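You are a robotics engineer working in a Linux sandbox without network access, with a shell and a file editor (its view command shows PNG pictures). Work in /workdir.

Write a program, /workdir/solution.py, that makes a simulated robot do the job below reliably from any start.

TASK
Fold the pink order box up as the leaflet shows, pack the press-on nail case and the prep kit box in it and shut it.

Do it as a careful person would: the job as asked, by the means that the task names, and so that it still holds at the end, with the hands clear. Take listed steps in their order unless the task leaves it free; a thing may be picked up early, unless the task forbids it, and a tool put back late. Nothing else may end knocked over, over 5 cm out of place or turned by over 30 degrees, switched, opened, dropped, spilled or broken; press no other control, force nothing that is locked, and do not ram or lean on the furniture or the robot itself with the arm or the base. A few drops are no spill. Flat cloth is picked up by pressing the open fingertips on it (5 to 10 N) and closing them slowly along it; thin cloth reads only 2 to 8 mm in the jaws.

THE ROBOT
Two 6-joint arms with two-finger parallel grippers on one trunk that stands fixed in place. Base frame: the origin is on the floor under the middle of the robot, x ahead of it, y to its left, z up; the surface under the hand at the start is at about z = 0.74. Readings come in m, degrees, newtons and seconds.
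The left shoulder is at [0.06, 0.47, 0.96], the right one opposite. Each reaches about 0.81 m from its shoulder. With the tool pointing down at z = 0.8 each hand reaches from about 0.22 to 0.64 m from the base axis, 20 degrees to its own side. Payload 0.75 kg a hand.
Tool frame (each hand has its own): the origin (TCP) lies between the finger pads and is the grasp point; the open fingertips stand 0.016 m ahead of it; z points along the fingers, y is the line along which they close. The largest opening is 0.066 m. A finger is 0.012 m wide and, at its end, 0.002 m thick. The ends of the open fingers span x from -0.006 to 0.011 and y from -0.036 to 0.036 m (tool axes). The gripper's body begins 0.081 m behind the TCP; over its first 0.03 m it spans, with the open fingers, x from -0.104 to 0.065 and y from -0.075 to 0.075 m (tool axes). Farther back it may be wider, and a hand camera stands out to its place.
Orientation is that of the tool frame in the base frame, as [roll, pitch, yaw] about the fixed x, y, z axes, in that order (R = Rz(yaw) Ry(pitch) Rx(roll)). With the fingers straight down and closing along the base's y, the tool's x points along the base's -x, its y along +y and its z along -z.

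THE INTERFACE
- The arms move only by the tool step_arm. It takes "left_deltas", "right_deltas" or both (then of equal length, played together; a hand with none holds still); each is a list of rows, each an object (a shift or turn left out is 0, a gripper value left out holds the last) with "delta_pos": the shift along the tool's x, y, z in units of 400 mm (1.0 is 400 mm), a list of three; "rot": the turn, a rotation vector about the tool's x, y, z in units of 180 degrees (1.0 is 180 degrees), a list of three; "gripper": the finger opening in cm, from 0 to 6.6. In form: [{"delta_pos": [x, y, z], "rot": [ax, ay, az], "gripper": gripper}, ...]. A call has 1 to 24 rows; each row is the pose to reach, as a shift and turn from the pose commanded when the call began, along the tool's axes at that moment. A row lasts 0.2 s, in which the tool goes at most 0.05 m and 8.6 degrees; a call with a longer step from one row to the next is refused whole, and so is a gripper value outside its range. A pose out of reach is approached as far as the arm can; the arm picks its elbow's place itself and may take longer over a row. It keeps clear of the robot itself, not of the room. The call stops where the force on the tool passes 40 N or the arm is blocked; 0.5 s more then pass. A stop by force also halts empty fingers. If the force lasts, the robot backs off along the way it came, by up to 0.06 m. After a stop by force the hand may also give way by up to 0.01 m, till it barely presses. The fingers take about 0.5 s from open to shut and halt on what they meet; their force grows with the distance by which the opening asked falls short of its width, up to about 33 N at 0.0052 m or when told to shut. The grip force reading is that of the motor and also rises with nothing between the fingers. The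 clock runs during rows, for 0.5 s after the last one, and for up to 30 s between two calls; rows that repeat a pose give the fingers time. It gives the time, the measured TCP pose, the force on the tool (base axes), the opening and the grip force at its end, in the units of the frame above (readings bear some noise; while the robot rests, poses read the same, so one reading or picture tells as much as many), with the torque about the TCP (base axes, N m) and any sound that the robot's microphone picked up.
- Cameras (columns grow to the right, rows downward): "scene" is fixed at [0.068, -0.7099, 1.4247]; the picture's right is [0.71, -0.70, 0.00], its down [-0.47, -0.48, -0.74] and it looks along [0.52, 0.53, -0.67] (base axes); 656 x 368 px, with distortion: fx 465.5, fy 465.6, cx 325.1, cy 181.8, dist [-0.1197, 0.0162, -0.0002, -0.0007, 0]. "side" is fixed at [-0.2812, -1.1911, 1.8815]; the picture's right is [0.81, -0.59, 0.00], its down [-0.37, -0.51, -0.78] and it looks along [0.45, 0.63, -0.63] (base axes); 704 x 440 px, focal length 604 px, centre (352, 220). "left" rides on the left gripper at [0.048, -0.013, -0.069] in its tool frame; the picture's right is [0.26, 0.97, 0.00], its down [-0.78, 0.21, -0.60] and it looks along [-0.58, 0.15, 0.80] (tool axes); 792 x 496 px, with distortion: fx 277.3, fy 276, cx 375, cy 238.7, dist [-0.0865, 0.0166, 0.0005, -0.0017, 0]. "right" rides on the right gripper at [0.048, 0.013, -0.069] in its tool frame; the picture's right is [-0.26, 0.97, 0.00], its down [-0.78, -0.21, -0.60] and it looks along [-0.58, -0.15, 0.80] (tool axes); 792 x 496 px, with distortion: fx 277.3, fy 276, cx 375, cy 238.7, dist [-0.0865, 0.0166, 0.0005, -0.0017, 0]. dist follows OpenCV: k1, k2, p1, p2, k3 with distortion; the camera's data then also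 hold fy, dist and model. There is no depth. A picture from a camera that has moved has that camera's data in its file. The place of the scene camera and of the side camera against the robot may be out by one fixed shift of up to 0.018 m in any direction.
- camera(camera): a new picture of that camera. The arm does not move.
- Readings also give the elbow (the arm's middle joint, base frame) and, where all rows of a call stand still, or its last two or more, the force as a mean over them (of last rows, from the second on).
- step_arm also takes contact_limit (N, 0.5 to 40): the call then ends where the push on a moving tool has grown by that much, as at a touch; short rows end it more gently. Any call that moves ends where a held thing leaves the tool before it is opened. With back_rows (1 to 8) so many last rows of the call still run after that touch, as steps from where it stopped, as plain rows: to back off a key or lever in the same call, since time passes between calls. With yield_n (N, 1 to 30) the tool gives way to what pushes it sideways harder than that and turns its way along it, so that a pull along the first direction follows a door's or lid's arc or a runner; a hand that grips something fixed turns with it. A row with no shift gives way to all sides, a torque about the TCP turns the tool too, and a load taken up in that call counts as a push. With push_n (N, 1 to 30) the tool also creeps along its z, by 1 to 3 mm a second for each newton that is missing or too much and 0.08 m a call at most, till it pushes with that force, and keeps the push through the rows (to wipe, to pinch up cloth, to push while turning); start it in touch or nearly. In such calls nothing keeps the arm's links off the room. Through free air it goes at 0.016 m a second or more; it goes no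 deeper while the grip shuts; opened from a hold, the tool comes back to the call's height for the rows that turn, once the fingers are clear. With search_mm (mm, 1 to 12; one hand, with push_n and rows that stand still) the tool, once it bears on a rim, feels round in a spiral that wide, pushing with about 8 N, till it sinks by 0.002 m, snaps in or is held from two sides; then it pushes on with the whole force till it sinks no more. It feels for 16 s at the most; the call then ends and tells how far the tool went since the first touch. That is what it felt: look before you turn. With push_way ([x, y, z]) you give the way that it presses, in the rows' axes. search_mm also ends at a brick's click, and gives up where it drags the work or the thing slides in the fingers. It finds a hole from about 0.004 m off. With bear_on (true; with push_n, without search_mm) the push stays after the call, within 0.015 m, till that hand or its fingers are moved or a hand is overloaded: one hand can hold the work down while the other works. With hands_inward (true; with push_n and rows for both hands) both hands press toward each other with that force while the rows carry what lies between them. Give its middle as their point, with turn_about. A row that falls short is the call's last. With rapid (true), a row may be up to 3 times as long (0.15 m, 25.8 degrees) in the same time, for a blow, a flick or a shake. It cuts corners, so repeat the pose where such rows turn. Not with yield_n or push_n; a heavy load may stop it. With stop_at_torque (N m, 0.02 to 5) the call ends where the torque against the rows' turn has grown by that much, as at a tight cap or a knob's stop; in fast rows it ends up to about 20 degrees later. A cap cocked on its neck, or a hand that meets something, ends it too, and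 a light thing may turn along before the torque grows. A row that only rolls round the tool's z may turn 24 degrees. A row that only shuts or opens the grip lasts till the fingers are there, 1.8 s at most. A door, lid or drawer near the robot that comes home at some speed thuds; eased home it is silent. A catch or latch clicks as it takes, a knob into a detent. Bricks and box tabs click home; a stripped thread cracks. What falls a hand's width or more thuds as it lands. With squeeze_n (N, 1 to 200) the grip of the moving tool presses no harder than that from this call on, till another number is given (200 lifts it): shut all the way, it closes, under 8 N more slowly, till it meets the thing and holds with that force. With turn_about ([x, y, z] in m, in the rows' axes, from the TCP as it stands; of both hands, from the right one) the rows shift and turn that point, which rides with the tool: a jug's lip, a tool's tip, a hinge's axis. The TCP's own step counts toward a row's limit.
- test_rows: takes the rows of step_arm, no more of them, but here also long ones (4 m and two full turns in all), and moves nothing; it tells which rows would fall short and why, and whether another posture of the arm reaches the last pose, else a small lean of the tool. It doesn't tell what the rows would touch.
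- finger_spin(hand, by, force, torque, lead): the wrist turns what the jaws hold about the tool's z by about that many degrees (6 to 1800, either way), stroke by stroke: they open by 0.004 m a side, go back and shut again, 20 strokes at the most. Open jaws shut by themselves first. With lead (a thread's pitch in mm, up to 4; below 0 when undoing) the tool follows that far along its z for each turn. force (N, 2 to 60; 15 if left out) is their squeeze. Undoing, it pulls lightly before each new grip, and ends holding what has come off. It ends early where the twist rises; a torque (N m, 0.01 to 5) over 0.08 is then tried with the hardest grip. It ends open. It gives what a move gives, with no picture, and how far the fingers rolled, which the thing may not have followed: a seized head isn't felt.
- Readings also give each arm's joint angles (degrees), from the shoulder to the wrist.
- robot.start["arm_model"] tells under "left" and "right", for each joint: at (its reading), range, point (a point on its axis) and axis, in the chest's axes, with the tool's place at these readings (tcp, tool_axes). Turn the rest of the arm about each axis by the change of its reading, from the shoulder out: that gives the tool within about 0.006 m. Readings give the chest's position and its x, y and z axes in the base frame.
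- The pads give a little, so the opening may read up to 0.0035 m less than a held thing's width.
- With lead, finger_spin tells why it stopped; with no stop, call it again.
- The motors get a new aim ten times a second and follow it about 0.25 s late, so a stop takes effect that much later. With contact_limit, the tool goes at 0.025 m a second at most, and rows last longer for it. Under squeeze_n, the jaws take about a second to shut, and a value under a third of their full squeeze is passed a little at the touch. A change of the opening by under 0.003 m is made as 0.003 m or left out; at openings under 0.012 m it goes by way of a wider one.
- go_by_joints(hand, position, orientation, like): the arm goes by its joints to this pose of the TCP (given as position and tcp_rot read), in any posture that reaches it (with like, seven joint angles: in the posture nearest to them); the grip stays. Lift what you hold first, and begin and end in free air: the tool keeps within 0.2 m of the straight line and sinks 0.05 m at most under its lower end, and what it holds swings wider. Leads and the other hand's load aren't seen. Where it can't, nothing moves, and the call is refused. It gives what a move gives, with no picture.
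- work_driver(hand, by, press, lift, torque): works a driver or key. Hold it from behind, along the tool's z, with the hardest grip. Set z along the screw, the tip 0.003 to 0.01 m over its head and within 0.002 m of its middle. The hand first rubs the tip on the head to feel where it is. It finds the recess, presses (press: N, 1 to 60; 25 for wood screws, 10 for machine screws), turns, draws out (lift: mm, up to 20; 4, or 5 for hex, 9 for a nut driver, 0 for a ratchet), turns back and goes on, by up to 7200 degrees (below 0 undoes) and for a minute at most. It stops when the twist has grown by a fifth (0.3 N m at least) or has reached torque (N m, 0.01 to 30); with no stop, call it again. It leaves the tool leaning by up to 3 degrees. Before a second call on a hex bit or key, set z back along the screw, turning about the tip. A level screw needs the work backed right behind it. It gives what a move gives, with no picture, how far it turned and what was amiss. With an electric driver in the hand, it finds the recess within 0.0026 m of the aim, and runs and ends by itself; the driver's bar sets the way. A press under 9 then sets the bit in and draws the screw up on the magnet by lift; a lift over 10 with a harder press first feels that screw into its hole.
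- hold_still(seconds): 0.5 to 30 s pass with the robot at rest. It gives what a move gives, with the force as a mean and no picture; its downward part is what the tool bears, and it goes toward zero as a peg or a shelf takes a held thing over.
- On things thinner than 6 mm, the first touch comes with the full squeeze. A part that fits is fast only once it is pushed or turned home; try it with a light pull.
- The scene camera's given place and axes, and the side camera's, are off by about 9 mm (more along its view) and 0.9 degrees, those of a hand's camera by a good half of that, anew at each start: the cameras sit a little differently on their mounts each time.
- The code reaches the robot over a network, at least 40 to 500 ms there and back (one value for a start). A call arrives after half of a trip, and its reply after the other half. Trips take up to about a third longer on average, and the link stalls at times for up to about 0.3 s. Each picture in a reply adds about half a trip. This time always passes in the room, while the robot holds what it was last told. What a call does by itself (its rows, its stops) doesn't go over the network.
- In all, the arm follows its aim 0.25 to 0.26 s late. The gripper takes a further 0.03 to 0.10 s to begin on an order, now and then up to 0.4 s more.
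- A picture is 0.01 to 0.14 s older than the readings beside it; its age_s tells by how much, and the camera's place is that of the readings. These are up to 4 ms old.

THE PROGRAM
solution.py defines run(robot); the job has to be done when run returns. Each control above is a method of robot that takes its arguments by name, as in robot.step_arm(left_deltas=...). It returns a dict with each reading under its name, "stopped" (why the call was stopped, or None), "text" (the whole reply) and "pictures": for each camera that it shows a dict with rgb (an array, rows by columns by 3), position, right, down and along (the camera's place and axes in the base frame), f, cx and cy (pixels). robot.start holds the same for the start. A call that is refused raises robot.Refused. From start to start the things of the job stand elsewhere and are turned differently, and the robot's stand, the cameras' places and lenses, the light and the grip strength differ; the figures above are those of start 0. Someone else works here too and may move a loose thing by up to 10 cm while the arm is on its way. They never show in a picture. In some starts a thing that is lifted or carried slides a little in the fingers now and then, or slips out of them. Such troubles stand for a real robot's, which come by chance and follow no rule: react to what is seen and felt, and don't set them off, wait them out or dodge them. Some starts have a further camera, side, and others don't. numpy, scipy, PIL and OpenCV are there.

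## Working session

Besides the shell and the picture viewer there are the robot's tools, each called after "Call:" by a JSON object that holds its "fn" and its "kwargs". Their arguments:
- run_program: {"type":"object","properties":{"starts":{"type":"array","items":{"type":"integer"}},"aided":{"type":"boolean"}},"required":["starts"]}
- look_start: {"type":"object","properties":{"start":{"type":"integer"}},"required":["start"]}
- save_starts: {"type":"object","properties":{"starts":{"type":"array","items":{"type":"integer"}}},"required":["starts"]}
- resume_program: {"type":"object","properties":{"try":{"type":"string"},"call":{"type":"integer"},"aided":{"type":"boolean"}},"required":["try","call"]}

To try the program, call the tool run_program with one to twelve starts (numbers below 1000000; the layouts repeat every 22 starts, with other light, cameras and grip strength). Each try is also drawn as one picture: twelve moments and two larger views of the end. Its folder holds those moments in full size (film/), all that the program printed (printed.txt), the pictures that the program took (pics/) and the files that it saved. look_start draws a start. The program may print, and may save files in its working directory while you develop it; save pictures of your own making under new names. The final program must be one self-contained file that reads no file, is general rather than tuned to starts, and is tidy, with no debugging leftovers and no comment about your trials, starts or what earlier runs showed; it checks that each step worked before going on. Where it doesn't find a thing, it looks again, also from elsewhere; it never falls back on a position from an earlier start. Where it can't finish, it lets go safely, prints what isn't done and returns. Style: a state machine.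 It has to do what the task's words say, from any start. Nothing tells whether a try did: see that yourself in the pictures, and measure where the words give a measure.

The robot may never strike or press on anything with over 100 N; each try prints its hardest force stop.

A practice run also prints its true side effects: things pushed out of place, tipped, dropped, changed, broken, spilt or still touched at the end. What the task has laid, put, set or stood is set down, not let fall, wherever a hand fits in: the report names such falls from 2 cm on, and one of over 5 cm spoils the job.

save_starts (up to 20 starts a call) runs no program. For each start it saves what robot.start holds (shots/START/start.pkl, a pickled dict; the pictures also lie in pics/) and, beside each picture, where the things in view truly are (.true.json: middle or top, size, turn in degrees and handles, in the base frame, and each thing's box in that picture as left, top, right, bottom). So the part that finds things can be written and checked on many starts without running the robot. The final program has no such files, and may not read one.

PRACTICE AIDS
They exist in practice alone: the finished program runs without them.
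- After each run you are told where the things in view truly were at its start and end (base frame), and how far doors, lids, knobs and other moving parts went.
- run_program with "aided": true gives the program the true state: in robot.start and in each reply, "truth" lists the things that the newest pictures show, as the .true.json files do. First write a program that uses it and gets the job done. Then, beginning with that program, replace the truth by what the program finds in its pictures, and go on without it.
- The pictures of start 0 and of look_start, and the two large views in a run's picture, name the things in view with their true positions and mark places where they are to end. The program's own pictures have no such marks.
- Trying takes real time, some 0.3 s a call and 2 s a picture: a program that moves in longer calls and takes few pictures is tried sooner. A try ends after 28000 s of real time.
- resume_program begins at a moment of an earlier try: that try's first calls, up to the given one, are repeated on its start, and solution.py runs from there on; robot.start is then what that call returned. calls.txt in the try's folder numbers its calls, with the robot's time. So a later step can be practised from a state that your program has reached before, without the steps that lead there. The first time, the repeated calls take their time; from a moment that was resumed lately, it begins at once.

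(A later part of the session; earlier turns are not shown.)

View /workdir/v.png

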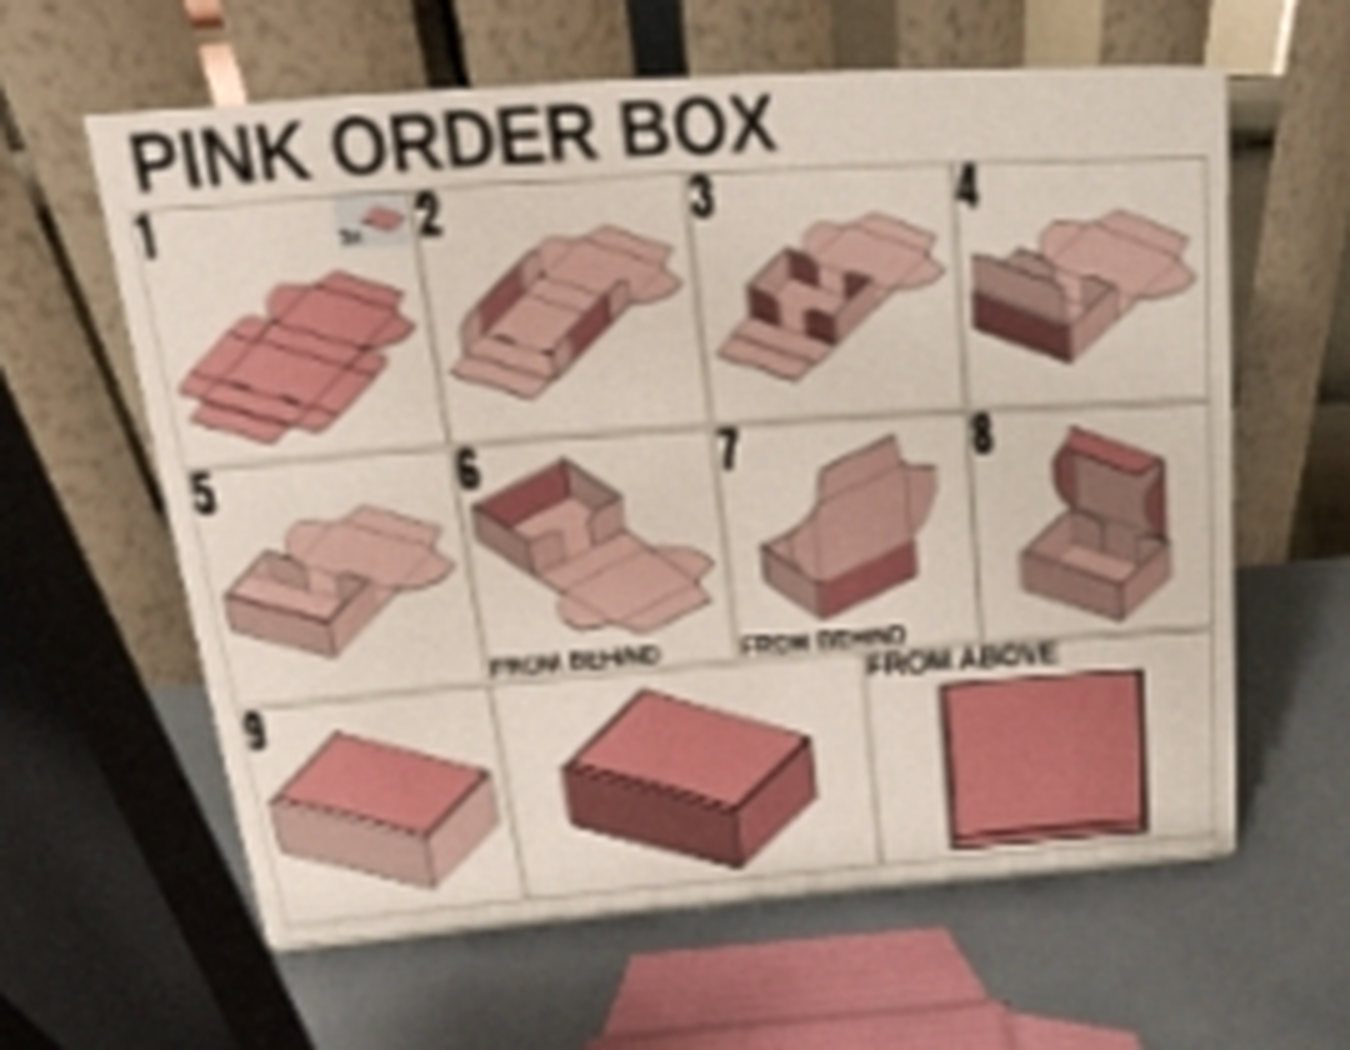

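View /workdir/v2.png

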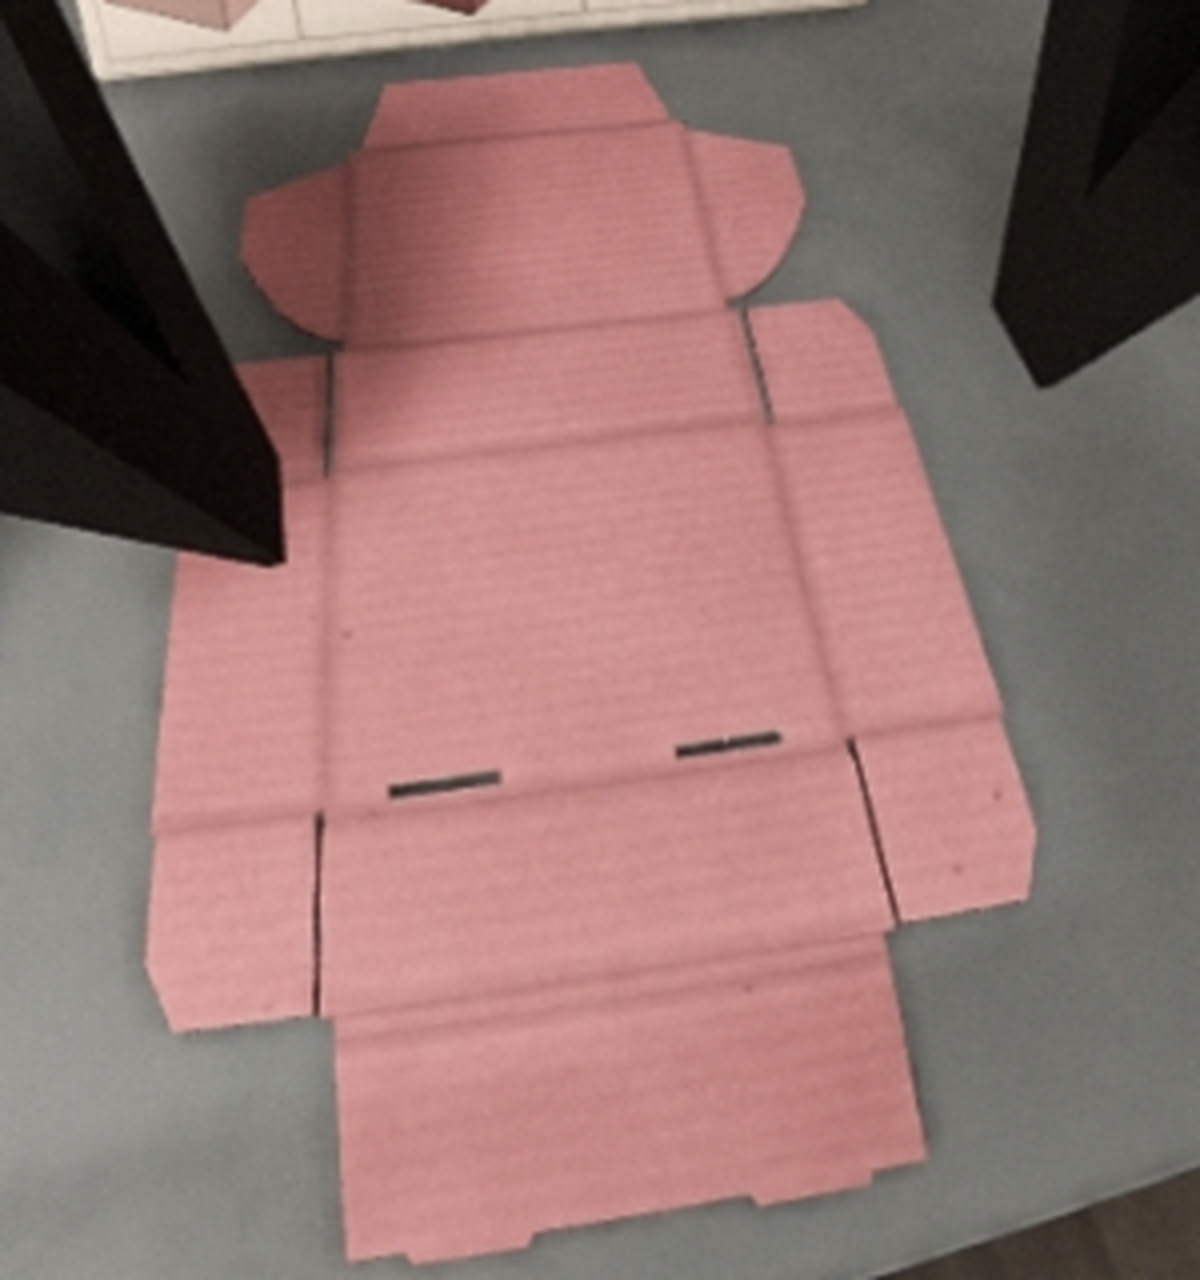

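```bash
cd /workdir; python3 -c "
import json,pickle,glob
import numpy as np
names={}
for i in range(22):
    for f in glob.glob(f'shots/{i}/pics/*.true.json'):
        for t in json.load(open(f))['things']: names.setdefault(t['name'],[]).append((i,t))
for n,v in names.items(): print(n,len(v),v[0])
for i in range(22):
    s=pickle.load(open(f'shots/{i}/start.pkl','rb'))
    print(i,list(s['pictures']), s['pictures']['scene']['position'],s['pictures']['scene']['along'], s['arm_model']['left']['point'][1], s['arm_model']['right']['point'][1])
"
python3 -c "
from PIL import Image
import pickle
W=Image.new('RGB',(656*3,368*4))
for k,i in enumerate([1,2,3,4,5,6,14,15,16,17,19,21]):
    s=pickle.load(open(f'shots/{i}/start.pkl','rb'))['pictures']
    W.paste(Image.fromarray(s['scene']['rgb']),((k%3)*656,(k//3)*368))
W.save('v.png')
"
```

```text
pink order box 88 (0, {'name': 'pink order box', 'centre': [0.44, -0.261, 0.741], 'size': [0.173, 0.133, 0.003], 'yaw': -95.0, 'tilt': 0, 'foot_top_z': [0.74, 0.743], 'box': [331, 239, 407, 295]})
press-on nail case 88 (0, {'name': 'press-on nail case', 'centre': [0.387, 0.04, 0.754], 'size': [0.112, 0.052, 0.015], 'yaw': -87.0, 'tilt': 0, 'foot_top_z': [0.746, 0.761], 'box': [290, 206, 310, 228]})
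pink order box inside 88 (0, {'name': 'pink order box inside', 'top': [0.441, -0.261, 0.743], 'size': [0.146, 0.096], 'yaw': -95.0})
prep kit box 88 (0, {'name': 'prep kit box', 'centre': [0.461, 0.04, 0.754], 'size': [0.09, 0.042, 0.016], 'yaw': -95.0, 'tilt': 0, 'foot_top_z': [0.746, 0.761], 'box': [301, 193, 327, 216]})
order board 76 (0, {'name': 'order board', 'centre': [0.425, 0.04, 0.743], 'size': [0.17, 0.16, 0.006], 'yaw': -90.0, 'tilt': 0, 'foot_top_z': [0.74, 0.746], 'box': [285, 188, 340, 236]})
pink order box left front ear 72 (0, {'name': 'pink order box left front ear', 'centre': [0.357, -0.138, 0.741], 'handles': [[0.334, -0.148, 0.741]], 'moves': 'turns', 'axis': [0.09, 1.0, 0.0], 'pivot': [0.387, -0.14, 0.741], 'now': -0.0, 'shut_open': [90.0, 0.0], 'box': [305, 244, 331, 262]})
pink order box wall top 72 (0, {'name': 'pink order box wall top', 'centre': [0.313, -0.25, 0.741], 'moves': 'turns', 'axis': [0.09, 1.0, 0.0], 'pivot': [0.317, -0.25, 0.741], 'now': -0.0, 'shut_open': [90.0, 0.0], 'box': [311, 264, 344, 304]})
pink order box front wall 80 (0, {'name': 'pink order box front wall', 'centre': [0.345, -0.253, 0.741], 'moves': 'turns', 'axis': [0.09, 1.0, 0.0], 'pivot': [0.373, -0.255, 0.741], 'now': -0.0, 'shut_open': [90.0, 0.0], 'box': [312, 255, 364, 304]})
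pink order box inner wall 56 (0, {'name': 'pink order box inner wall', 'centre': [0.282, -0.247, 0.741], 'handles': [[0.262, -0.245, 0.741]], 'moves': 'turns', 'axis': [0.09, 1.0, 0.0], 'pivot': [0.31, -0.25, 0.741], 'now': -0.0, 'shut_open': [90.0, 0.0], 'box': [293, 264, 342, 312]})
pink order box left side 88 (0, {'name': 'pink order box left side', 'centre': [0.45, -0.146, 0.741], 'moves': 'turns', 'axis': [1.0, -0.09, 0.0], 'pivot': [0.447, -0.175, 0.741], 'now': -0.0, 'shut_open': [90.0, 0.0], 'box': [322, 228, 370, 255]})
pink order box right front ear 88 (0, {'name': 'pink order box right front ear', 'centre': [0.338, -0.367, 0.741], 'handles': [[0.316, -0.361, 0.741]], 'moves': 'turns', 'axis': [0.09, 1.0, 0.0], 'pivot': [0.367, -0.371, 0.741], 'now': -0.0, 'shut_open': [90.0, 0.0], 'box': [346, 295, 377, 315]})
pink order box right side 88 (0, {'name': 'pink order box right side', 'centre': [0.43, -0.376, 0.741], 'moves': 'turns', 'axis': [-1.0, 0.09, 0.0], 'pivot': [0.432, -0.347, 0.741], 'now': -0.0, 'shut_open': [90.0, 0.0], 'box': [365, 276, 419, 309]})
pink order box left back ear 80 (0, {'name': 'pink order box left back ear', 'centre': [0.542, -0.154, 0.741], 'handles': [[0.563, -0.167, 0.741]], 'moves': 'turns', 'axis': [-0.09, -1.0, 0.0], 'pivot': [0.513, -0.151, 0.741], 'now': 0.0, 'shut_open': [90.0, 0.0], 'box': [361, 223, 387, 239]})
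pink order box back wall 88 (0, {'name': 'pink order box back wall', 'centre': [0.535, -0.269, 0.741], 'moves': 'turns', 'axis': [-0.09, -1.0, 0.0], 'pivot': [0.506, -0.267, 0.741], 'now': -0.0, 'shut_open': [90.0, 0.0], 'box': [372, 232, 425, 276]})
pink order box right back ear 88 (0, {'name': 'pink order box right back ear', 'centre': [0.522, -0.383, 0.741], 'handles': [[0.545, -0.381, 0.741]], 'moves': 'turns', 'axis': [-0.09, -1.0, 0.0], 'pivot': [0.493, -0.382, 0.741], 'now': 0.0, 'shut_open': [90.0, 0.0], 'box': [407, 268, 434, 289]})
pink order box lid 72 (0, {'name': 'pink order box lid', 'centre': [0.624, -0.277, 0.741], 'moves': 'turns', 'axis': [-0.09, -1.0, 0.0], 'pivot': [0.563, -0.271, 0.741], 'now': -0.0, 'shut_open': [90.0, 0.0], 'box': [389, 218, 459, 267]})
pink order box right lid wing 64 (1, {'name': 'pink order box right lid wing', 'centre': [0.542, -0.375, 0.741], 'handles': [[0.555, -0.396, 0.741]], 'moves': 'turns', 'axis': [-1.0, 0.06, 0.0], 'pivot': [0.54, -0.354, 0.741], 'now': 0.0, 'shut_open': [90.0, 0.0], 'box': [166, 228, 226, 258]})
pink order box left lid wing 28 (1, {'name': 'pink order box left lid wing', 'centre': [0.554, -0.17, 0.741], 'handles': [[0.569, -0.15, 0.741]], 'moves': 'turns', 'axis': [1.0, -0.06, 0.0], 'pivot': [0.55, -0.19, 0.741], 'now': 0.0, 'shut_open': [90.0, 0.0], 'box': [209, 288, 275, 336]})
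pink order box lid flap 16 (1, {'name': 'pink order box lid flap', 'centre': [0.63, -0.277, 0.741], 'handles': [[0.647, -0.278, 0.741]], 'moves': 'turns', 'axis': [-0.06, -1.0, 0.0], 'pivot': [0.606, -0.276, 0.741], 'now': -0.0, 'shut_open': [90.0, 0.0], 'box': [138, 262, 203, 331]})
0 ['scene', 'right', 'left', 'side'] [ 0.068  -0.7099  1.4247] [ 0.523   0.5298 -0.6677] [0.06, 0.47, 0.0] [0.06, -0.47, 0.0]
1 ['scene', 'right', 'left', 'side'] [ 0.0624 -1.0589  1.6085] [ 0.2491  0.7513 -0.6111] [0.06, 0.47, 0.0] [0.06, -0.47, 0.0]
2 ['scene', 'right', 'left', 'side'] [ 0.2015 -0.7103  1.4106] [ 0.3057  0.6965 -0.6492] [0.06, 0.47, 0.0] [0.06, -0.47, 0.0]
3 ['scene', 'right', 'left', 'side'] [ 0.2727 -0.6524  1.357 ] [ 0.2303  0.7574 -0.6109] [0.06, 0.47, 0.0] [0.06, -0.47, 0.0]
4 ['scene', 'right', 'left', 'side'] [0.2465 0.6478 1.3991] [ 0.1642 -0.7693 -0.6174] [0.06, 0.47, 0.0] [0.06, -0.47, 0.0]
5 ['scene', 'right', 'left', 'side'] [ 0.2501 -0.6862  1.5233] [ 0.1782  0.6708 -0.7199] [0.06, 0.47, 0.0] [0.06, -0.47, 0.0]
6 ['scene', 'right', 'left', 'side'] [0.8434 0.1916 1.502 ] [-0.5168 -0.3993 -0.7573] [0.06, 0.47, 0.0] [0.06, -0.47, 0.0]
7 ['scene', 'right', 'left', 'side'] [0.8314 0.1423 1.5912] [-0.4109 -0.4061 -0.8162] [0.06, 0.47, 0.0] [0.06, -0.47, 0.0]
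8 ['scene', 'right', 'left', 'side'] [-0.0526 -0.9948  1.4814] [ 0.3459  0.7699 -0.5362] [0.06, 0.47, 0.0] [0.06, -0.47, 0.0]
9 ['scene', 'right', 'left', 'side'] [ 0.218  -0.8537  1.3798] [ 0.2395  0.7793 -0.579 ] [0.06, 0.47, 0.0] [0.06, -0.47, 0.0]
10 ['scene', 'right', 'left', 'side'] [ 0.3114 -1.2955  1.8444] [ 0.0511  0.791  -0.6097] [0.06, 0.47, 0.0] [0.06, -0.47, 0.0]
11 ['scene', 'right', 'left', 'side'] [0.2235 0.5348 1.5298] [ 0.2075 -0.6168 -0.7593] [0.06, 0.47, 0.0] [0.06, -0.47, 0.0]
12 ['scene', 'right', 'left', 'side'] [ 0.1527 -0.8861  1.7319] [ 0.1883  0.6813 -0.7073] [0.06, 0.47, 0.0] [0.06, -0.47, 0.0]
13 ['scene', 'right', 'left', 'side'] [ 0.3829 -0.7207  1.4172] [ 0.0357  0.7761 -0.6296] [0.06, 0.47, 0.0] [0.06, -0.47, 0.0]
14 ['scene', 'right', 'left', 'side'] [ 0.3372 -0.7766  1.3296] [ 0.046   0.8247 -0.5636] [0.06, 0.47, 0.0] [0.06, -0.47, 0.0]
15 ['scene', 'right', 'left', 'side'] [0.8823 0.6632 1.653 ] [-0.4385 -0.6334 -0.6375] [0.06, 0.47, 0.0] [0.06, -0.47, 0.0]
16 ['scene', 'right', 'left', 'side'] [0.7295 0.4241 1.5703] [-0.4221 -0.4711 -0.7745] [0.06, 0.47, 0.0] [0.06, -0.47, 0.0]
17 ['scene', 'right', 'left', 'side'] [0.2984 0.8513 1.6071] [ 0.1595 -0.7677 -0.6207] [0.06, 0.47, 0.0] [0.06, -0.47, 0.0]
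18 ['scene', 'right', 'left', 'side'] [ 0.753  -0.424   1.5281] [-0.4186  0.4294 -0.8002] [0.06, 0.47, 0.0] [0.06, -0.47, 0.0]
19 ['scene', 'right', 'left', 'side'] [0.248  0.6625 1.3426] [ 0.1093 -0.8036 -0.585 ] [0.06, 0.47, 0.0] [0.06, -0.47, 0.0]
20 ['scene', 'right', 'left', 'side'] [ 0.3199 -1.1685  1.5203] [ 0.1188  0.8484 -0.5158] [0.06, 0.47, 0.0] [0.06, -0.47, 0.0]
21 ['scene', 'right', 'left', 'side'] [ 0.2436 -0.7225  1.4473] [ 0.2249  0.7265 -0.6493] [0.06, 0.47, 0.0] [0.06, -0.47, 0.0]
```

View /workdir/v.png

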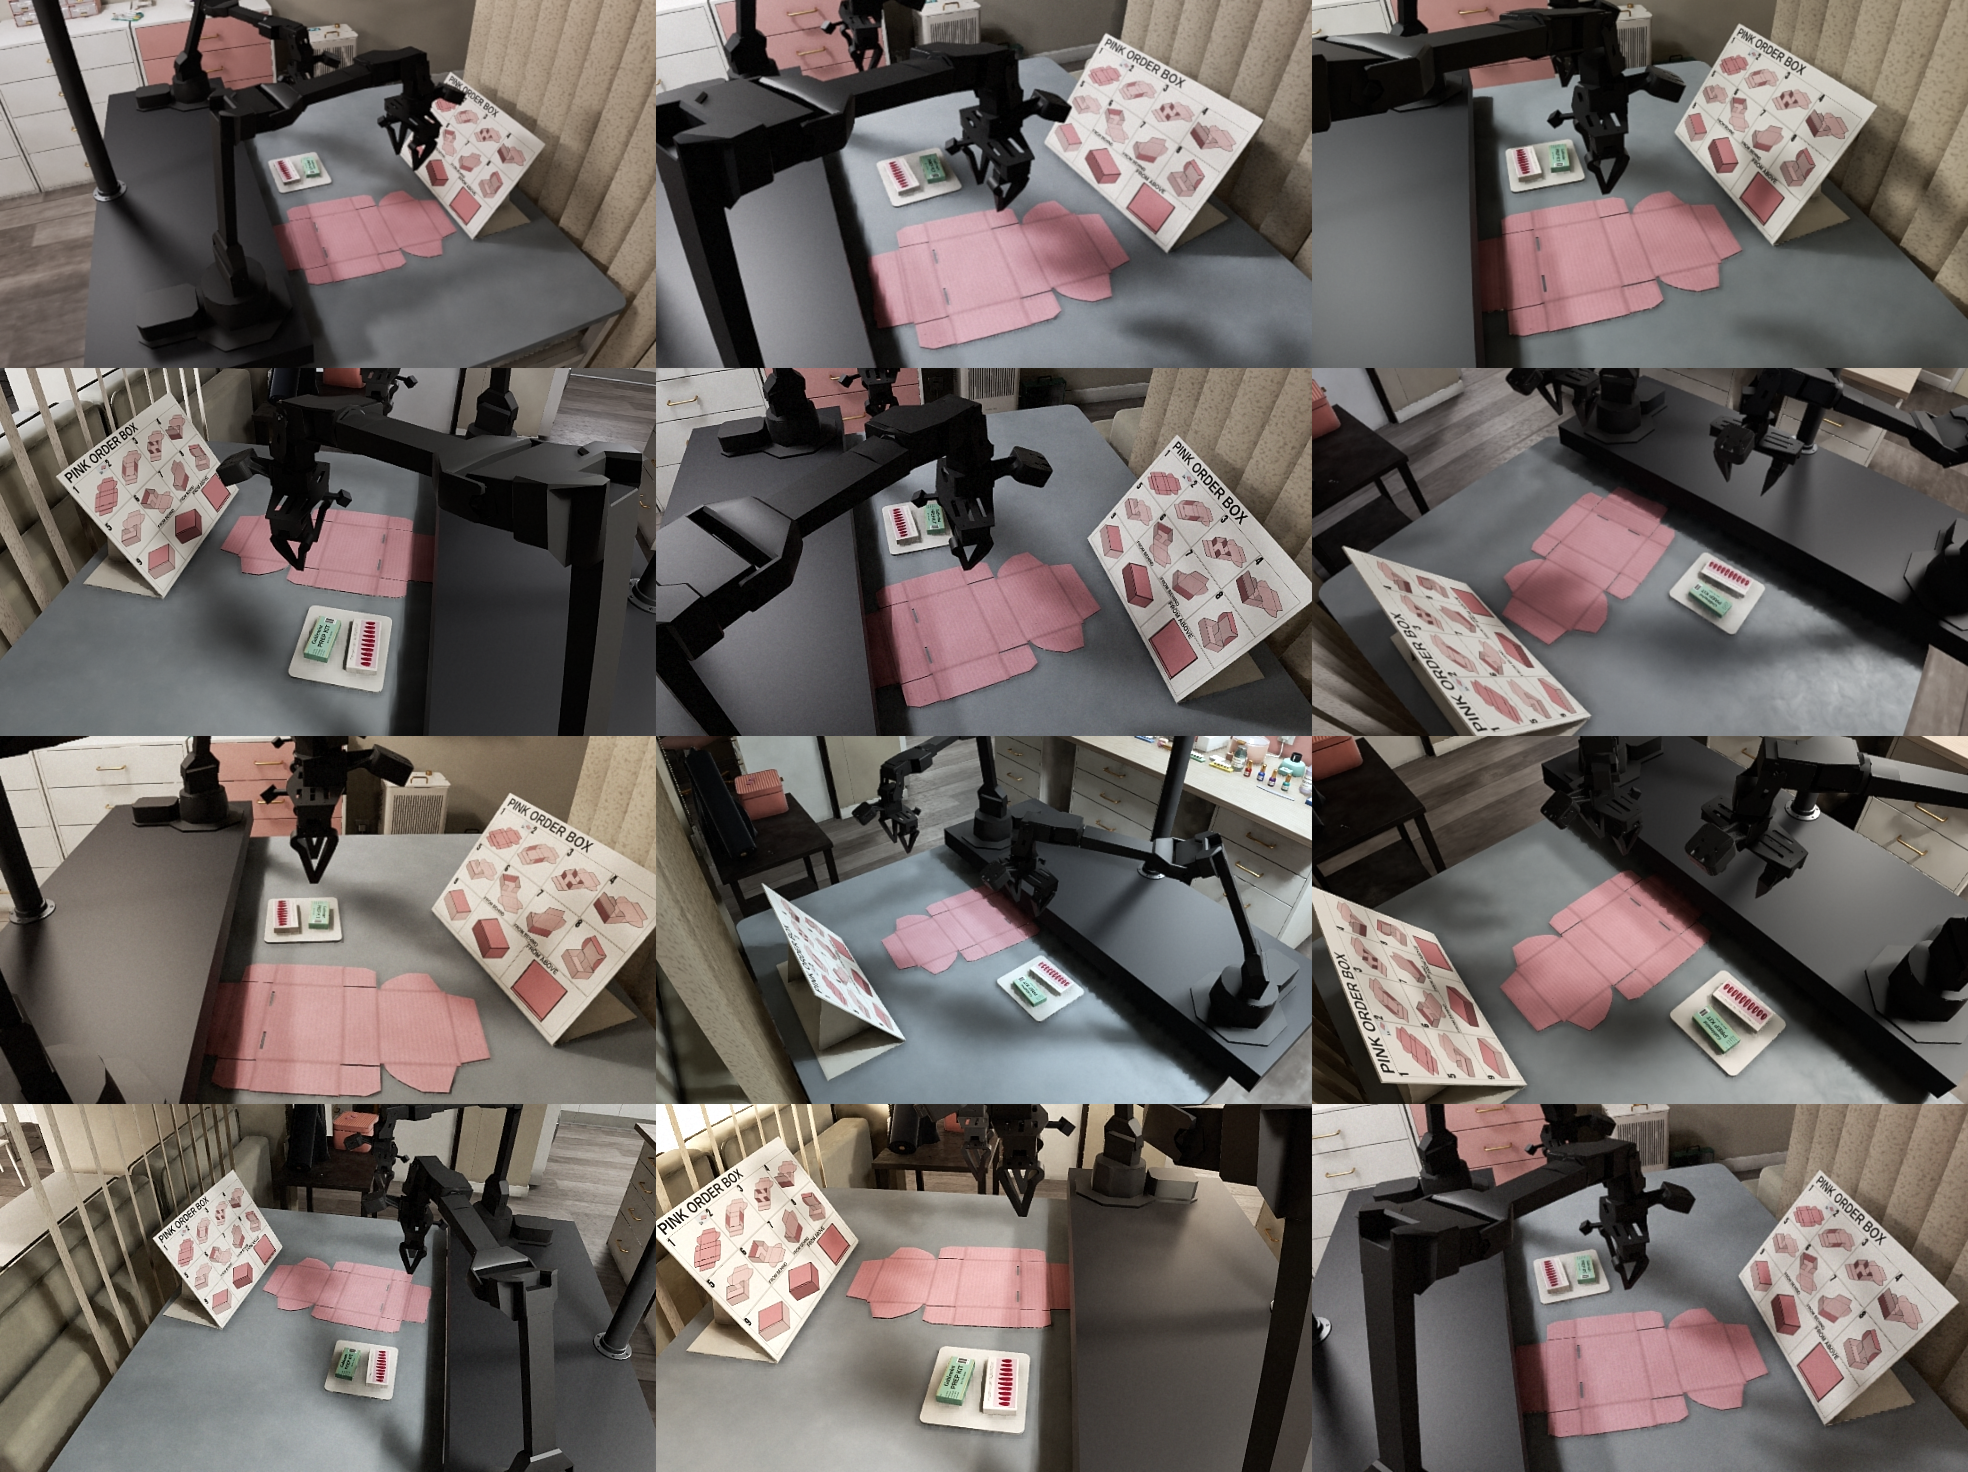

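```bash
cd /workdir; pip list 2>/dev/null | head -40; cat > solution.py <<'E'
import time, os, sys, numpy as np
def run(robot):
    print(os.getcwd(), os.listdir('.'), sys.path, os.path.exists('/workdir/solution.py'))
    print([m for m in dir(robot) if not m.startswith('_')])
    print(robot.start.keys())
    print(robot.start.get('truth'))
    t=time.time()
    r=robot.step_arm(right_deltas=[{"delta_pos":[0,0,0.05*(i+1)]} for i in range(4)])
    print(time.time()-t, r.keys(), r['pictures'].keys()); print(r['text']); print(len(r.get('truth',[])))
    t=time.time()
    r=robot.hold_still(seconds=0.5)
    print(time.time()-t, r.keys(), r['pictures'].keys()); print(r['text']);print(len(r.get('truth',[])))
    t=time.time()
    r=robot.camera(camera='right')
    print(time.time()-t, r.keys(), r['pictures'].keys()); print(r['text']);print(len(r.get('truth',[])))
    r=robot.test_rows(right_deltas=[{"delta_pos":[0,0,0.05*(i+1)]} for i in range(4)]+[{"delta_pos":[-1.5,0,0]}])
    print(r)
E
```

```text
(no output)
```

Call:
{"fn": "run_program", "kwargs": {"starts": [0], "aided": true}}

```text
start 0: the program ran to its end; ended at 4 s after 4 calls; force stops 0; side effects: none; picture: runs/003_start0/film.png
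truly, at the start (base frame, m): pink order box middle [0.44, -0.261, 0.741], turned -95.0 degrees; press-on nail case middle [0.387, 0.04, 0.754], turned -87.0 degrees; pink order box inside top [0.441, -0.261, 0.743], turned -95.0 degrees; prep kit box middle [0.461, 0.04, 0.754], turned -95.0 degrees; order board middle [0.425, 0.04, 0.743], turned -90.0 degrees; pink order box left front ear middle [0.357, -0.138, 0.741], turned to -0.0 degrees (shut 90.0, open 0.0); pink order box wall top middle [0.313, -0.25, 0.741], turned to -0.0 degrees (shut 90.0, open 0.0); pink order box front wall middle [0.345, -0.253, 0.741], turned to -0.0 degrees (shut 90.0, open 0.0); pink order box inner wall middle [0.282, -0.247, 0.741], turned to -0.0 degrees (shut 90.0, open 0.0); pink order box left side middle [0.45, -0.146, 0.741], turned to -0.0 degrees (shut 90.0, open 0.0); pink order box right front ear middle [0.338, -0.367, 0.741], turned to -0.0 degrees (shut 90.0, open 0.0); pink order box right side middle [0.43, -0.376, 0.741], turned to -0.0 degrees (shut 90.0, open 0.0); pink order box left back ear middle [0.542, -0.154, 0.741], turned to 0.0 degrees (shut 90.0, open 0.0); pink order box back wall middle [0.535, -0.269, 0.741], turned to -0.0 degrees (shut 90.0, open 0.0); pink order box right back ear middle [0.522, -0.383, 0.741], turned to 0.0 degrees (shut 90.0, open 0.0); pink order box lid middle [0.624, -0.277, 0.741], turned to -0.0 degrees (shut 90.0, open 0.0)
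truly, at the end (base frame, m): pink order box middle [0.44, -0.261, 0.741], turned -95.0 degrees; press-on nail case middle [0.387, 0.04, 0.754], turned -87.0 degrees; pink order box inside top [0.441, -0.261, 0.743], turned -95.0 degrees; prep kit box middle [0.461, 0.04, 0.754], turned -95.0 degrees; order board middle [0.425, 0.04, 0.743], turned -90.0 degrees; pink order box wall top middle [0.313, -0.25, 0.741], turned to -0.0 degrees (shut 90.0, open 0.0); pink order box front wall middle [0.345, -0.253, 0.741], turned to -0.0 degrees (shut 90.0, open 0.0); pink order box inner wall middle [0.282, -0.247, 0.741], turned to -0.0 degrees (shut 90.0, open 0.0); pink order box right front ear middle [0.338, -0.367, 0.741], turned to -0.0 degrees (shut 90.0, open 0.0); pink order box left front ear middle [0.357, -0.138, 0.741], turned to -0.0 degrees (shut 90.0, open 0.0); pink order box right side middle [0.43, -0.376, 0.741], turned to -0.0 degrees (shut 90.0, open 0.0); pink order box left side middle [0.45, -0.146, 0.741], turned to -0.0 degrees (shut 90.0, open 0.0); pink order box back wall middle [0.535, -0.269, 0.741], turned to -0.0 degrees (shut 90.0, open 0.0); pink order box right back ear middle [0.522, -0.383, 0.741], turned to 0.0 degrees (shut 90.0, open 0.0); pink order box left back ear middle [0.542, -0.154, 0.741], turned to 0.0 degrees (shut 90.0, open 0.0); pink order box lid middle [0.624, -0.277, 0.741], turned to -0.0 degrees (shut 90.0, open 0.0)
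truly, parts that move: pink order box left front ear turns from 90 (shut) to 0 (open) degrees: -0 at the start, -0 to -0 on the way, -0 at the end; pink order box wall top turns from 90 (shut) to 0 (open) degrees: -0 at the start, -0 to -0 on the way, -0 at the end; pink order box front wall turns from 90 (shut) to 0 (open) degrees: -0 at the start, -0 to -0 on the way, -0 at the end; pink order box inner wall turns from 90 (shut) to 0 (open) degrees: -0 at the start, -0 to -0 on the way, -0 at the end; pink order box left side turns from 90 (shut) to 0 (open) degrees: -0 at the start, -0 to -0 on the way, -0 at the end; pink order box right front ear turns from 90 (shut) to 0 (open) degrees: -0 at the start, -0 to -0 on the way, -0 at the end; pink order box right side turns from 90 (shut) to 0 (open) degrees: -0 at the start, -0 to -0 on the way, -0 at the end; pink order box left back ear turns from 90 (shut) to 0 (open) degrees: 0 at the start, 0 to 0 on the way, 0 at the end
, 0.042, 0.016], 'yaw': -95.0, 'tilt': 0, 'foot_top_z': [0.746, 0.761]}, {'name': 'order board', 'centre': [0.425, 0.04, 0.743], 'size': [0.17, 0.16, 0.006], 'yaw': -90.0, 'tilt': 0, 'foot_top_z': [0.74, 0.746]}, {'name': 'pink order box wall top', 'centre': [0.313, -0.25, 0.741], 'moves': 'turns', 'axis': [0.09, 1.0, 0.0], 'pivot': [0.317, -0.25, 0.741], 'now': -0.0, 'shut_open': [90.0, 0.0]}, {'name': 'pink order box front wall', 'centre': [0.345, -0.253, 0.741], 'moves': 'turns', 'axis': [0.09, 1.0, 0.0], 'pivot': [0.373, -0.255, 0.741], 'now': -0.0, 'shut_open': [90.0, 0.0]}, {'name': 'pink order box inner wall', 'centre': [0.282, -0.247, 0.741], 'handles': [[0.262, -0.245, 0.741]], 'moves': 'turns', 'axis': [0.09, 1.0, 0.0], 'pivot': [0.31, -0.25, 0.741], 'now': -0.0, 'shut_open': [90.0, 0.0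]}, {'name': 'pink order box right front ear', 'centre': [0.338, -0.367, 0.741], 'handles': [[0.316, -0.361, 0.741]], 'moves': 'turns', 'axis': [0.09, 1.0, 0.0], 'pivot': [0.367, -0.371, 0.741], 'now': -0.0, 'shut_open': [90.0, 0.0]}, {'name': 'pink order box left front ear', 'centre': [0.357, -0.138, 0.741], 'handles': [[0.334, -0.148, 0.741]], 'moves': 'turns', 'axis': [0.09, 1.0, 0.0], 'pivot': [0.387, -0.14, 0.741], 'now': -0.0, 'shut_open': [90.0, 0.0]}, {'name': 'pink order box right side', 'centre': [0.43, -0.376, 0.741], 'moves': 'turns', 'axis': [-1.0, 0.09, 0.0], 'pivot': [0.432, -0.347, 0.741], 'now': -0.0, 'shut_open': [90.0, 0.0]}, {'name': 'pink order box left side', 'centre': [0.45, -0.146, 0.741], 'moves': 'turns', 'axis': [1.0, -0.09, 0.0], 'pivot': [0.447, -0.175, 0.741], 'now': -0.0, 'shut_open': [90.0, 0.0]}, {'name': 'pink order box back wall', 'centre': [0.535, -0.269, 0.741], 'moves': 'turns', 'axis': [-0.09, -1.0, 0.0], 'pivot': [0.506, -0.267, 0.741], 'now': -0.0, 'shut_open': [90.0, 0.0]}, {'name': 'pink order box right back ear', 'centre': [0.522, -0.383, 0.741], 'handles': [[0.545, -0.381, 0.741]], 'moves': 'turns', 'axis': [-0.09, -1.0, 0.0], 'pivot': [0.493, -0.382, 0.741], 'now': 0.0, 'shut_open': [90.0, 0.0]}, {'name': 'pink order box left back ear', 'centre': [0.542, -0.154, 0.741], 'handles': [[0.563, -0.167, 0.741]], 'moves': 'turns', 'axis': [-0.09, -1.0, 0.0], 'pivot': [0.513, -0.151, 0.741], 'now': 0.0, 'shut_open': [90.0, 0.0]}, {'name': 'pink order box lid', 'centre': [0.624, -0.277, 0.741], 'moves': 'turns', 'axis': [-0.09, -1.0, 0.0], 'pivot': [0.563, -0.271, 0.741], 'now': -0.0, 'shut_open': [90.0, 0.0]}], 'pictures': {}}
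```

```bash
cd /workdir; ls -R runs/003_start0 | head -40; cut -c1-600 runs/003_start0/printed.txt | grep -v joint | grep -v chest; cat runs/003_start0/calls.txt; python3 -c "import mujoco"; python3 -c "import numba"; python3 -c "import matplotlib"; which gcc cc g++; python3 -c "import cv2,scipy;print(cv2.__version__,scipy.__version__)"
```

```text
runs/003_start0:
calls.txt
film
film.png
pics
printed.txt
solution.py

runs/003_start0/film:
00_0s.png
01_0s.png
02_0s.png
03_0s.png
04_0s.png
05_0s.png
06_4s.png
07_4s.png
08_4s.png
09_4s.png
10_4s.png
11_4s.png

runs/003_start0/pics:
000_left.json
000_left.png
000_right.json
000_right.png
000_scene.json
000_scene.png
000_side.json
000_side.png
003_right.json
003_right.png
['Refused', 'start']
[{'name': 'pink order box', 'centre': [0.44, -0.261, 0.741], 'size': [0.173, 0.133, 0.003], 'yaw': -95.0, 'tilt': 0, 'foot_top_z': [0.74, 0.743]}, {'name': 'press-on nail case', 'centre': [0.387, 0.04, 0.754], 'size': [0.112, 0.052, 0.015], 'yaw': -87.0, 'tilt': 0, 'foot_top_z': [0.746, 0.761]}, {'name': 'pink order box inside', 'top': [0.441, -0.261, 0.743], 'size': [0.146, 0.096], 'yaw': -95.0}, {'name': 'prep kit box', 'centre': [0.461, 0.04, 0.754], 'size': [0.09, 0.042, 0.016], 'yaw': -95.0, 'tilt': 0, 'foot_top_z': [0.746, 0.761]}, {'name': 'order board', 'centre': [0.425, 0.04, 0.743], 
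time_s: 1.6
left_position: [0.3489, 0.0556, 0.9686]
left_tcp_rot: [179.4, -0.6, 179.9]
left_contact_force: [3.5, -5.7, 3.3]
left_ft_torque: [0.24, 0.1, 0.01]
left_gripper_width: 0.0659
left_grasp_force: 0.0
left_elbow: [0.1791, 0.2991, 1.184]
right_position: [0.3252, -0.2625, 0.9844]
right_tcp_rot: [179.7, 0.2, -180.0]
right_contact_force: [-0.6, 0.9, 3.5]
right_ft_torque: [-0.13, 0.1, -0.03]
right_gripper_width: 0.0659
right_grasp_force: 0.0
right_elbow: [0.0962, -0.4422, 1.2621]
16
time_s: 2.9
left_position: [0.3489, 0.0556, 0.9686]
left_tcp_rot: [179.4, -0.6, 179.9]
left_contact_force: [2.6, -5.2, 2.8]
left_mean force: [3.48, -5.38, 2.53]
left_ft_torque: [0.18, 0.09, 0.0]
left_gripper_width: 0.0659
left_grasp_force: 0.1
left_elbow: [0.1791, 0.2991, 1.184]
right_position: [0.3252, -0.2623, 0.9838]
right_tcp_rot: [179.7, 0.2, -180.0]
right_contact_force: [1.4, 1.1, 3.3]
right_mean force: [0.43, 0.46, 3.8]
right_ft_torque: [-0.21, 0.14, -0.03]
right_gripper_width: 0.0659
right_grasp_force: 0.0
right_elbow: [0.0962, -0.4422, 1.2621]
16
1.5826070308685303 dict_keys(['stopped', 'text', 'taken', 'truth', 'pictures']) dict_keys(['right'])
taken
16
{'stopped': None, 'text': 'right hand would fall short: row 5 (row 5: the arm is stretched; short by 0.327 m and 0.0 degrees; no clear posture reaches the last pose from here)', 'right hand would fall short': 'row 5 (row 5: the arm is stretched; short by 0.327 m and 0.0 degrees; no clear posture reaches the last pose from here)', 'truth': [{'name': 'pink order box', 'centre': [0.44, -0.261, 0.741], 'size': [0.173, 0.133, 0.003], 'yaw': -95.0, 'tilt': 0, 'foot_top_z': [0.74, 0.743]}, {'name': 'press-on nail case', 'centre': [0.387, 0.04, 0.754], 'size': [0.112, 0.052, 0.015], 'yaw': -87.0, 'til
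1 1.6 s step_arm
2 2.9 s hold_still
3 3.1 s camera
4 3.6 s test_rows
4.12.0 1.16.1Traceback (most recent call last):
  File "<string>", line 1, in <module>
    import numba
ModuleNotFoundError: No module named 'numba'
Traceback (most recent call last):
  File "<string>", line 1, in <module>
    import matplotlib
ModuleNotFoundError: No module named 'matplotlib'
which: no gcc in (/usr/local/sbin:/usr/local/bin:/usr/sbin:/usr/bin:/sbin:/bin)
which: no cc in (/usr/local/sbin:/usr/local/bin:/usr/sbin:/usr/bin:/sbin:/bin)
which: no g++ in (/usr/local/sbin:/usr/local/bin:/usr/sbin:/usr/bin:/sbin:/bin)
```

```bash
cd /workdir; python3 -c "import mujoco; print(mujoco.__version__)"; grep -n "^[0-9]" runs/003_start0/printed.txt | cut -c1-80; grep -n "joint angles" runs/003_start0/printed.txt | cut -c1-200; free -g
```

```text
3.10.0
5:2.0653367042541504 dict_keys(['stopped', 'text', 'time_s', 'left_position', 'l
26:16
27:1.5449602603912354 dict_keys(['stopped', 'text', 'time_s', 'left_position', '
49:16
50:1.5826070308685303 dict_keys(['stopped', 'text', 'taken', 'truth', 'pictures'
52:16
3:dict_keys(['stopped', 'text', 'time_s', 'left_position', 'left_tcp_rot', 'left_contact_force', 'left_ft_torque', 'left_gripper_width', 'left_grasp_force', 'left_joint angles', 'left_elbow', 'right_p
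5:2.0653367042541504 dict_keys(['stopped', 'text', 'time_s', 'left_position', 'left_tcp_rot', 'left_contact_force', 'left_ft_torque', 'left_gripper_width', 'left_grasp_force', 'left_joint angles', 'le
13:left_joint angles: [55.1, 31.7, 0.0, 61.2, 0.2, 87.9, 54.9]
21:right_joint angles: [38.0, -2.5, 0.0, 107.6, 0.1, 74.6, 37.9]
27:1.5449602603912354 dict_keys(['stopped', 'text', 'time_s', 'left_position', 'left_tcp_rot', 'left_contact_force', 'left_mean force', 'left_ft_torque', 'left_gripper_width', 'left_grasp_force', 'lef
36:left_joint angles: [55.1, 31.7, 0.0, 61.2, 0.2, 87.9, 54.9]
45:right_joint angles: [38.0, -2.5, 0.0, 107.8, 0.1, 74.5, 37.9]
               total        used        free      shared  buff/cache   available
Mem:               3           0           3           0           0           3
Swap:              0           0           0
```

View /workdir/runs/003_start0/film.png

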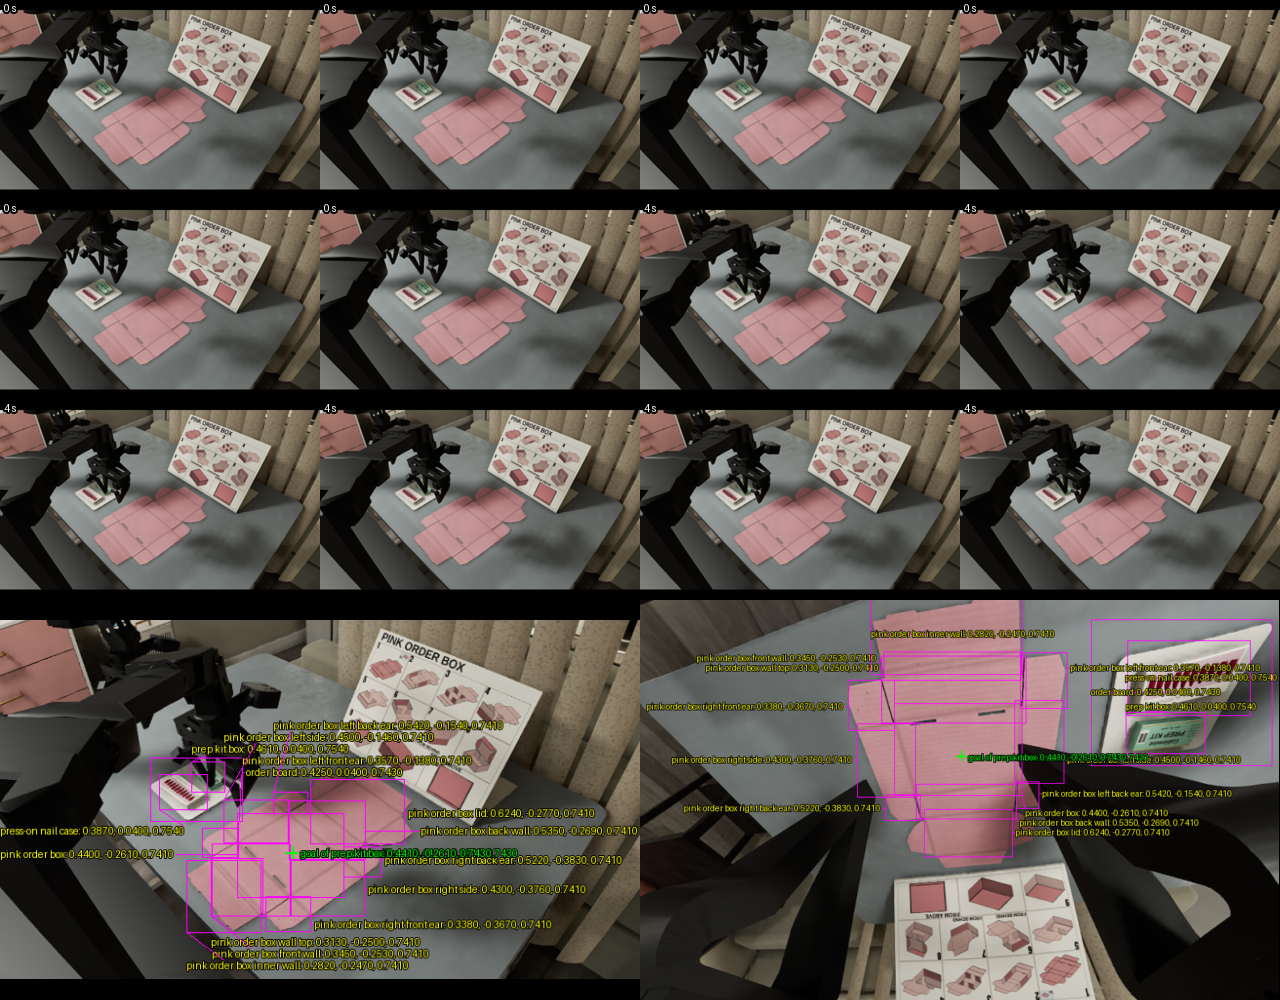

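```bash
cd /workdir; mkdir -p dev; cat > dev/geo_fit.py <<'E'
import json,glob,numpy as np
D=[]
for i in range(22):
    th={}
    for f in glob.glob(f'shots/{i}/pics/*.true.json'):
        for t in json.load(open(f))['things']: th[t['name']]=t
    pts={}
    for n,t in th.items():
        if not n.startswith('pink') : continue
        n=n.replace('pink order box','').strip() or 'base'
        for k in('centre','pivot','top'):
            if k in t: pts[n+':'+k]=np.array(t[k][:2])
        if 'handles' in t: pts[n+':handle']=np.array(t['handles'][0][:2])
    D.append((pts,np.radians(th['pink order box']['yaw']+90),np.array(th['pink order box']['centre'][:2])))
poses=[(a,c) for _,a,c in D]
R=lambda a:np.array([[np.cos(a),-np.sin(a)],[np.sin(a),np.cos(a)]])
for it in range(10):
    M={}
    for (pts,_,_),(a,c) in zip(D,poses):
        for k,p in pts.items(): M.setdefault(k,[]).append(R(a).T@(p-c))
    M={k:np.mean(v,0) for k,v in M.items()}
    new=[]
    for pts,_,_ in D:
        A=np.array([M[k] for k in pts]);B=np.array(list(pts.values()))
        H=(A-A.mean(0)).T@(B-B.mean(0)); a=np.arctan2(H[0,1]-H[1,0],H[0,0]+H[1,1])
        new.append((a,B.mean(0)-R(a)@A.mean(0)))
    poses=new
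for k in sorted(M): print(k,np.round(M[k]*1000,1))
np.save('dev/true_poses.npy',np.array([[c[0],c[1],a] for a,c in poses]))
print(np.round([[c[0],c[1],np.degrees(a)] for a,c in poses],4))
E
python3 dev/geo_fit.py
```

```text
back wall:centre [95.2  0. ]
back wall:pivot [66.8  0. ]
base:centre [-0. -0.]
front wall:centre [-95.2  -0. ]
front wall:pivot [-66.6  -0.1]
inner wall:centre [-1.586e+02 -1.000e-01]
inner wall:handle [-1.788e+02 -1.000e-01]
inner wall:pivot [-1.303e+02 -1.000e-01]
inside:top [1.8 0. ]
left back ear:centre [ 92.7 115. ]
left back ear:handle [115.3 103.8]
left back ear:pivot [ 63.1 115.8]
left front ear:centre [-92.6 115. ]
left front ear:handle [-115.3  103.8]
left front ear:pivot [-63.3 115.7]
left lid wing:centre [188.4 103. ]
left lid wing:handle [202.6 123.2]
left lid wing:pivot [185.5  82.2]
left side:centre [-1.000e-01  1.151e+02]
left side:pivot [-0.1 86.4]
lid flap:centre [2.707e+02 2.000e-01]
lid flap:handle [287.6  -0. ]
lid flap:pivot [2.469e+02 1.000e-01]
lid:centre [1.852e+02 1.000e-01]
lid:pivot [1.237e+02 1.000e-01]
right back ear:centre [  92.6 -115.1]
right back ear:handle [ 115.3 -110.6]
right back ear:pivot [  63.3 -115.7]
right front ear:centre [ -92.6 -115.1]
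right front ear:handle [-115.1 -110.9]
right front ear:pivot [ -63.1 -115.8]
right lid wing:centre [ 188.2 -102.9]
right lid wing:handle [ 202.5 -122.8]
right lid wing:pivot [185.4 -81.9]
right side:centre [   0.2 -115.2]
right side:pivot [  0.1 -86.5]
wall top:centre [-1.271e+02 -1.000e-01]
wall top:pivot [-123.6    0. ]
[[ 0.4398 -0.2608 -4.956 ]
 [ 0.3598 -0.2615 -3.3473]
 [ 0.3889 -0.2118 -6.9402]
 [ 0.3383 -0.1071 -1.798 ]
 [ 0.3503 -0.1419  0.5667]
 [ 0.3353 -0.1615  5.1484]
 [ 0.3695 -0.2591  6.1261]
 [ 0.4015 -0.261   3.6327]
 [ 0.3701 -0.1494  1.375 ]
 [ 0.3569 -0.2499 -5.1254]
 [ 0.344  -0.1522  0.8832]
 [ 0.3809 -0.1454 -2.1155]
 [ 0.3582 -0.1549  2.5139]
 [ 0.3442 -0.1561  2.5043]
 [ 0.3235 -0.2117 -6.1548]
 [ 0.2899 -0.2115 -4.5914]
 [ 0.321  -0.0548  1.7986]
 [ 0.4121 -0.2    -4.736 ]
 [ 0.3452 -0.1586  4.4745]
 [ 0.3426 -0.155   4.1095]
 [ 0.3869 -0.202   0.5061]
 [ 0.3526 -0.1598 -7.7368]]
```

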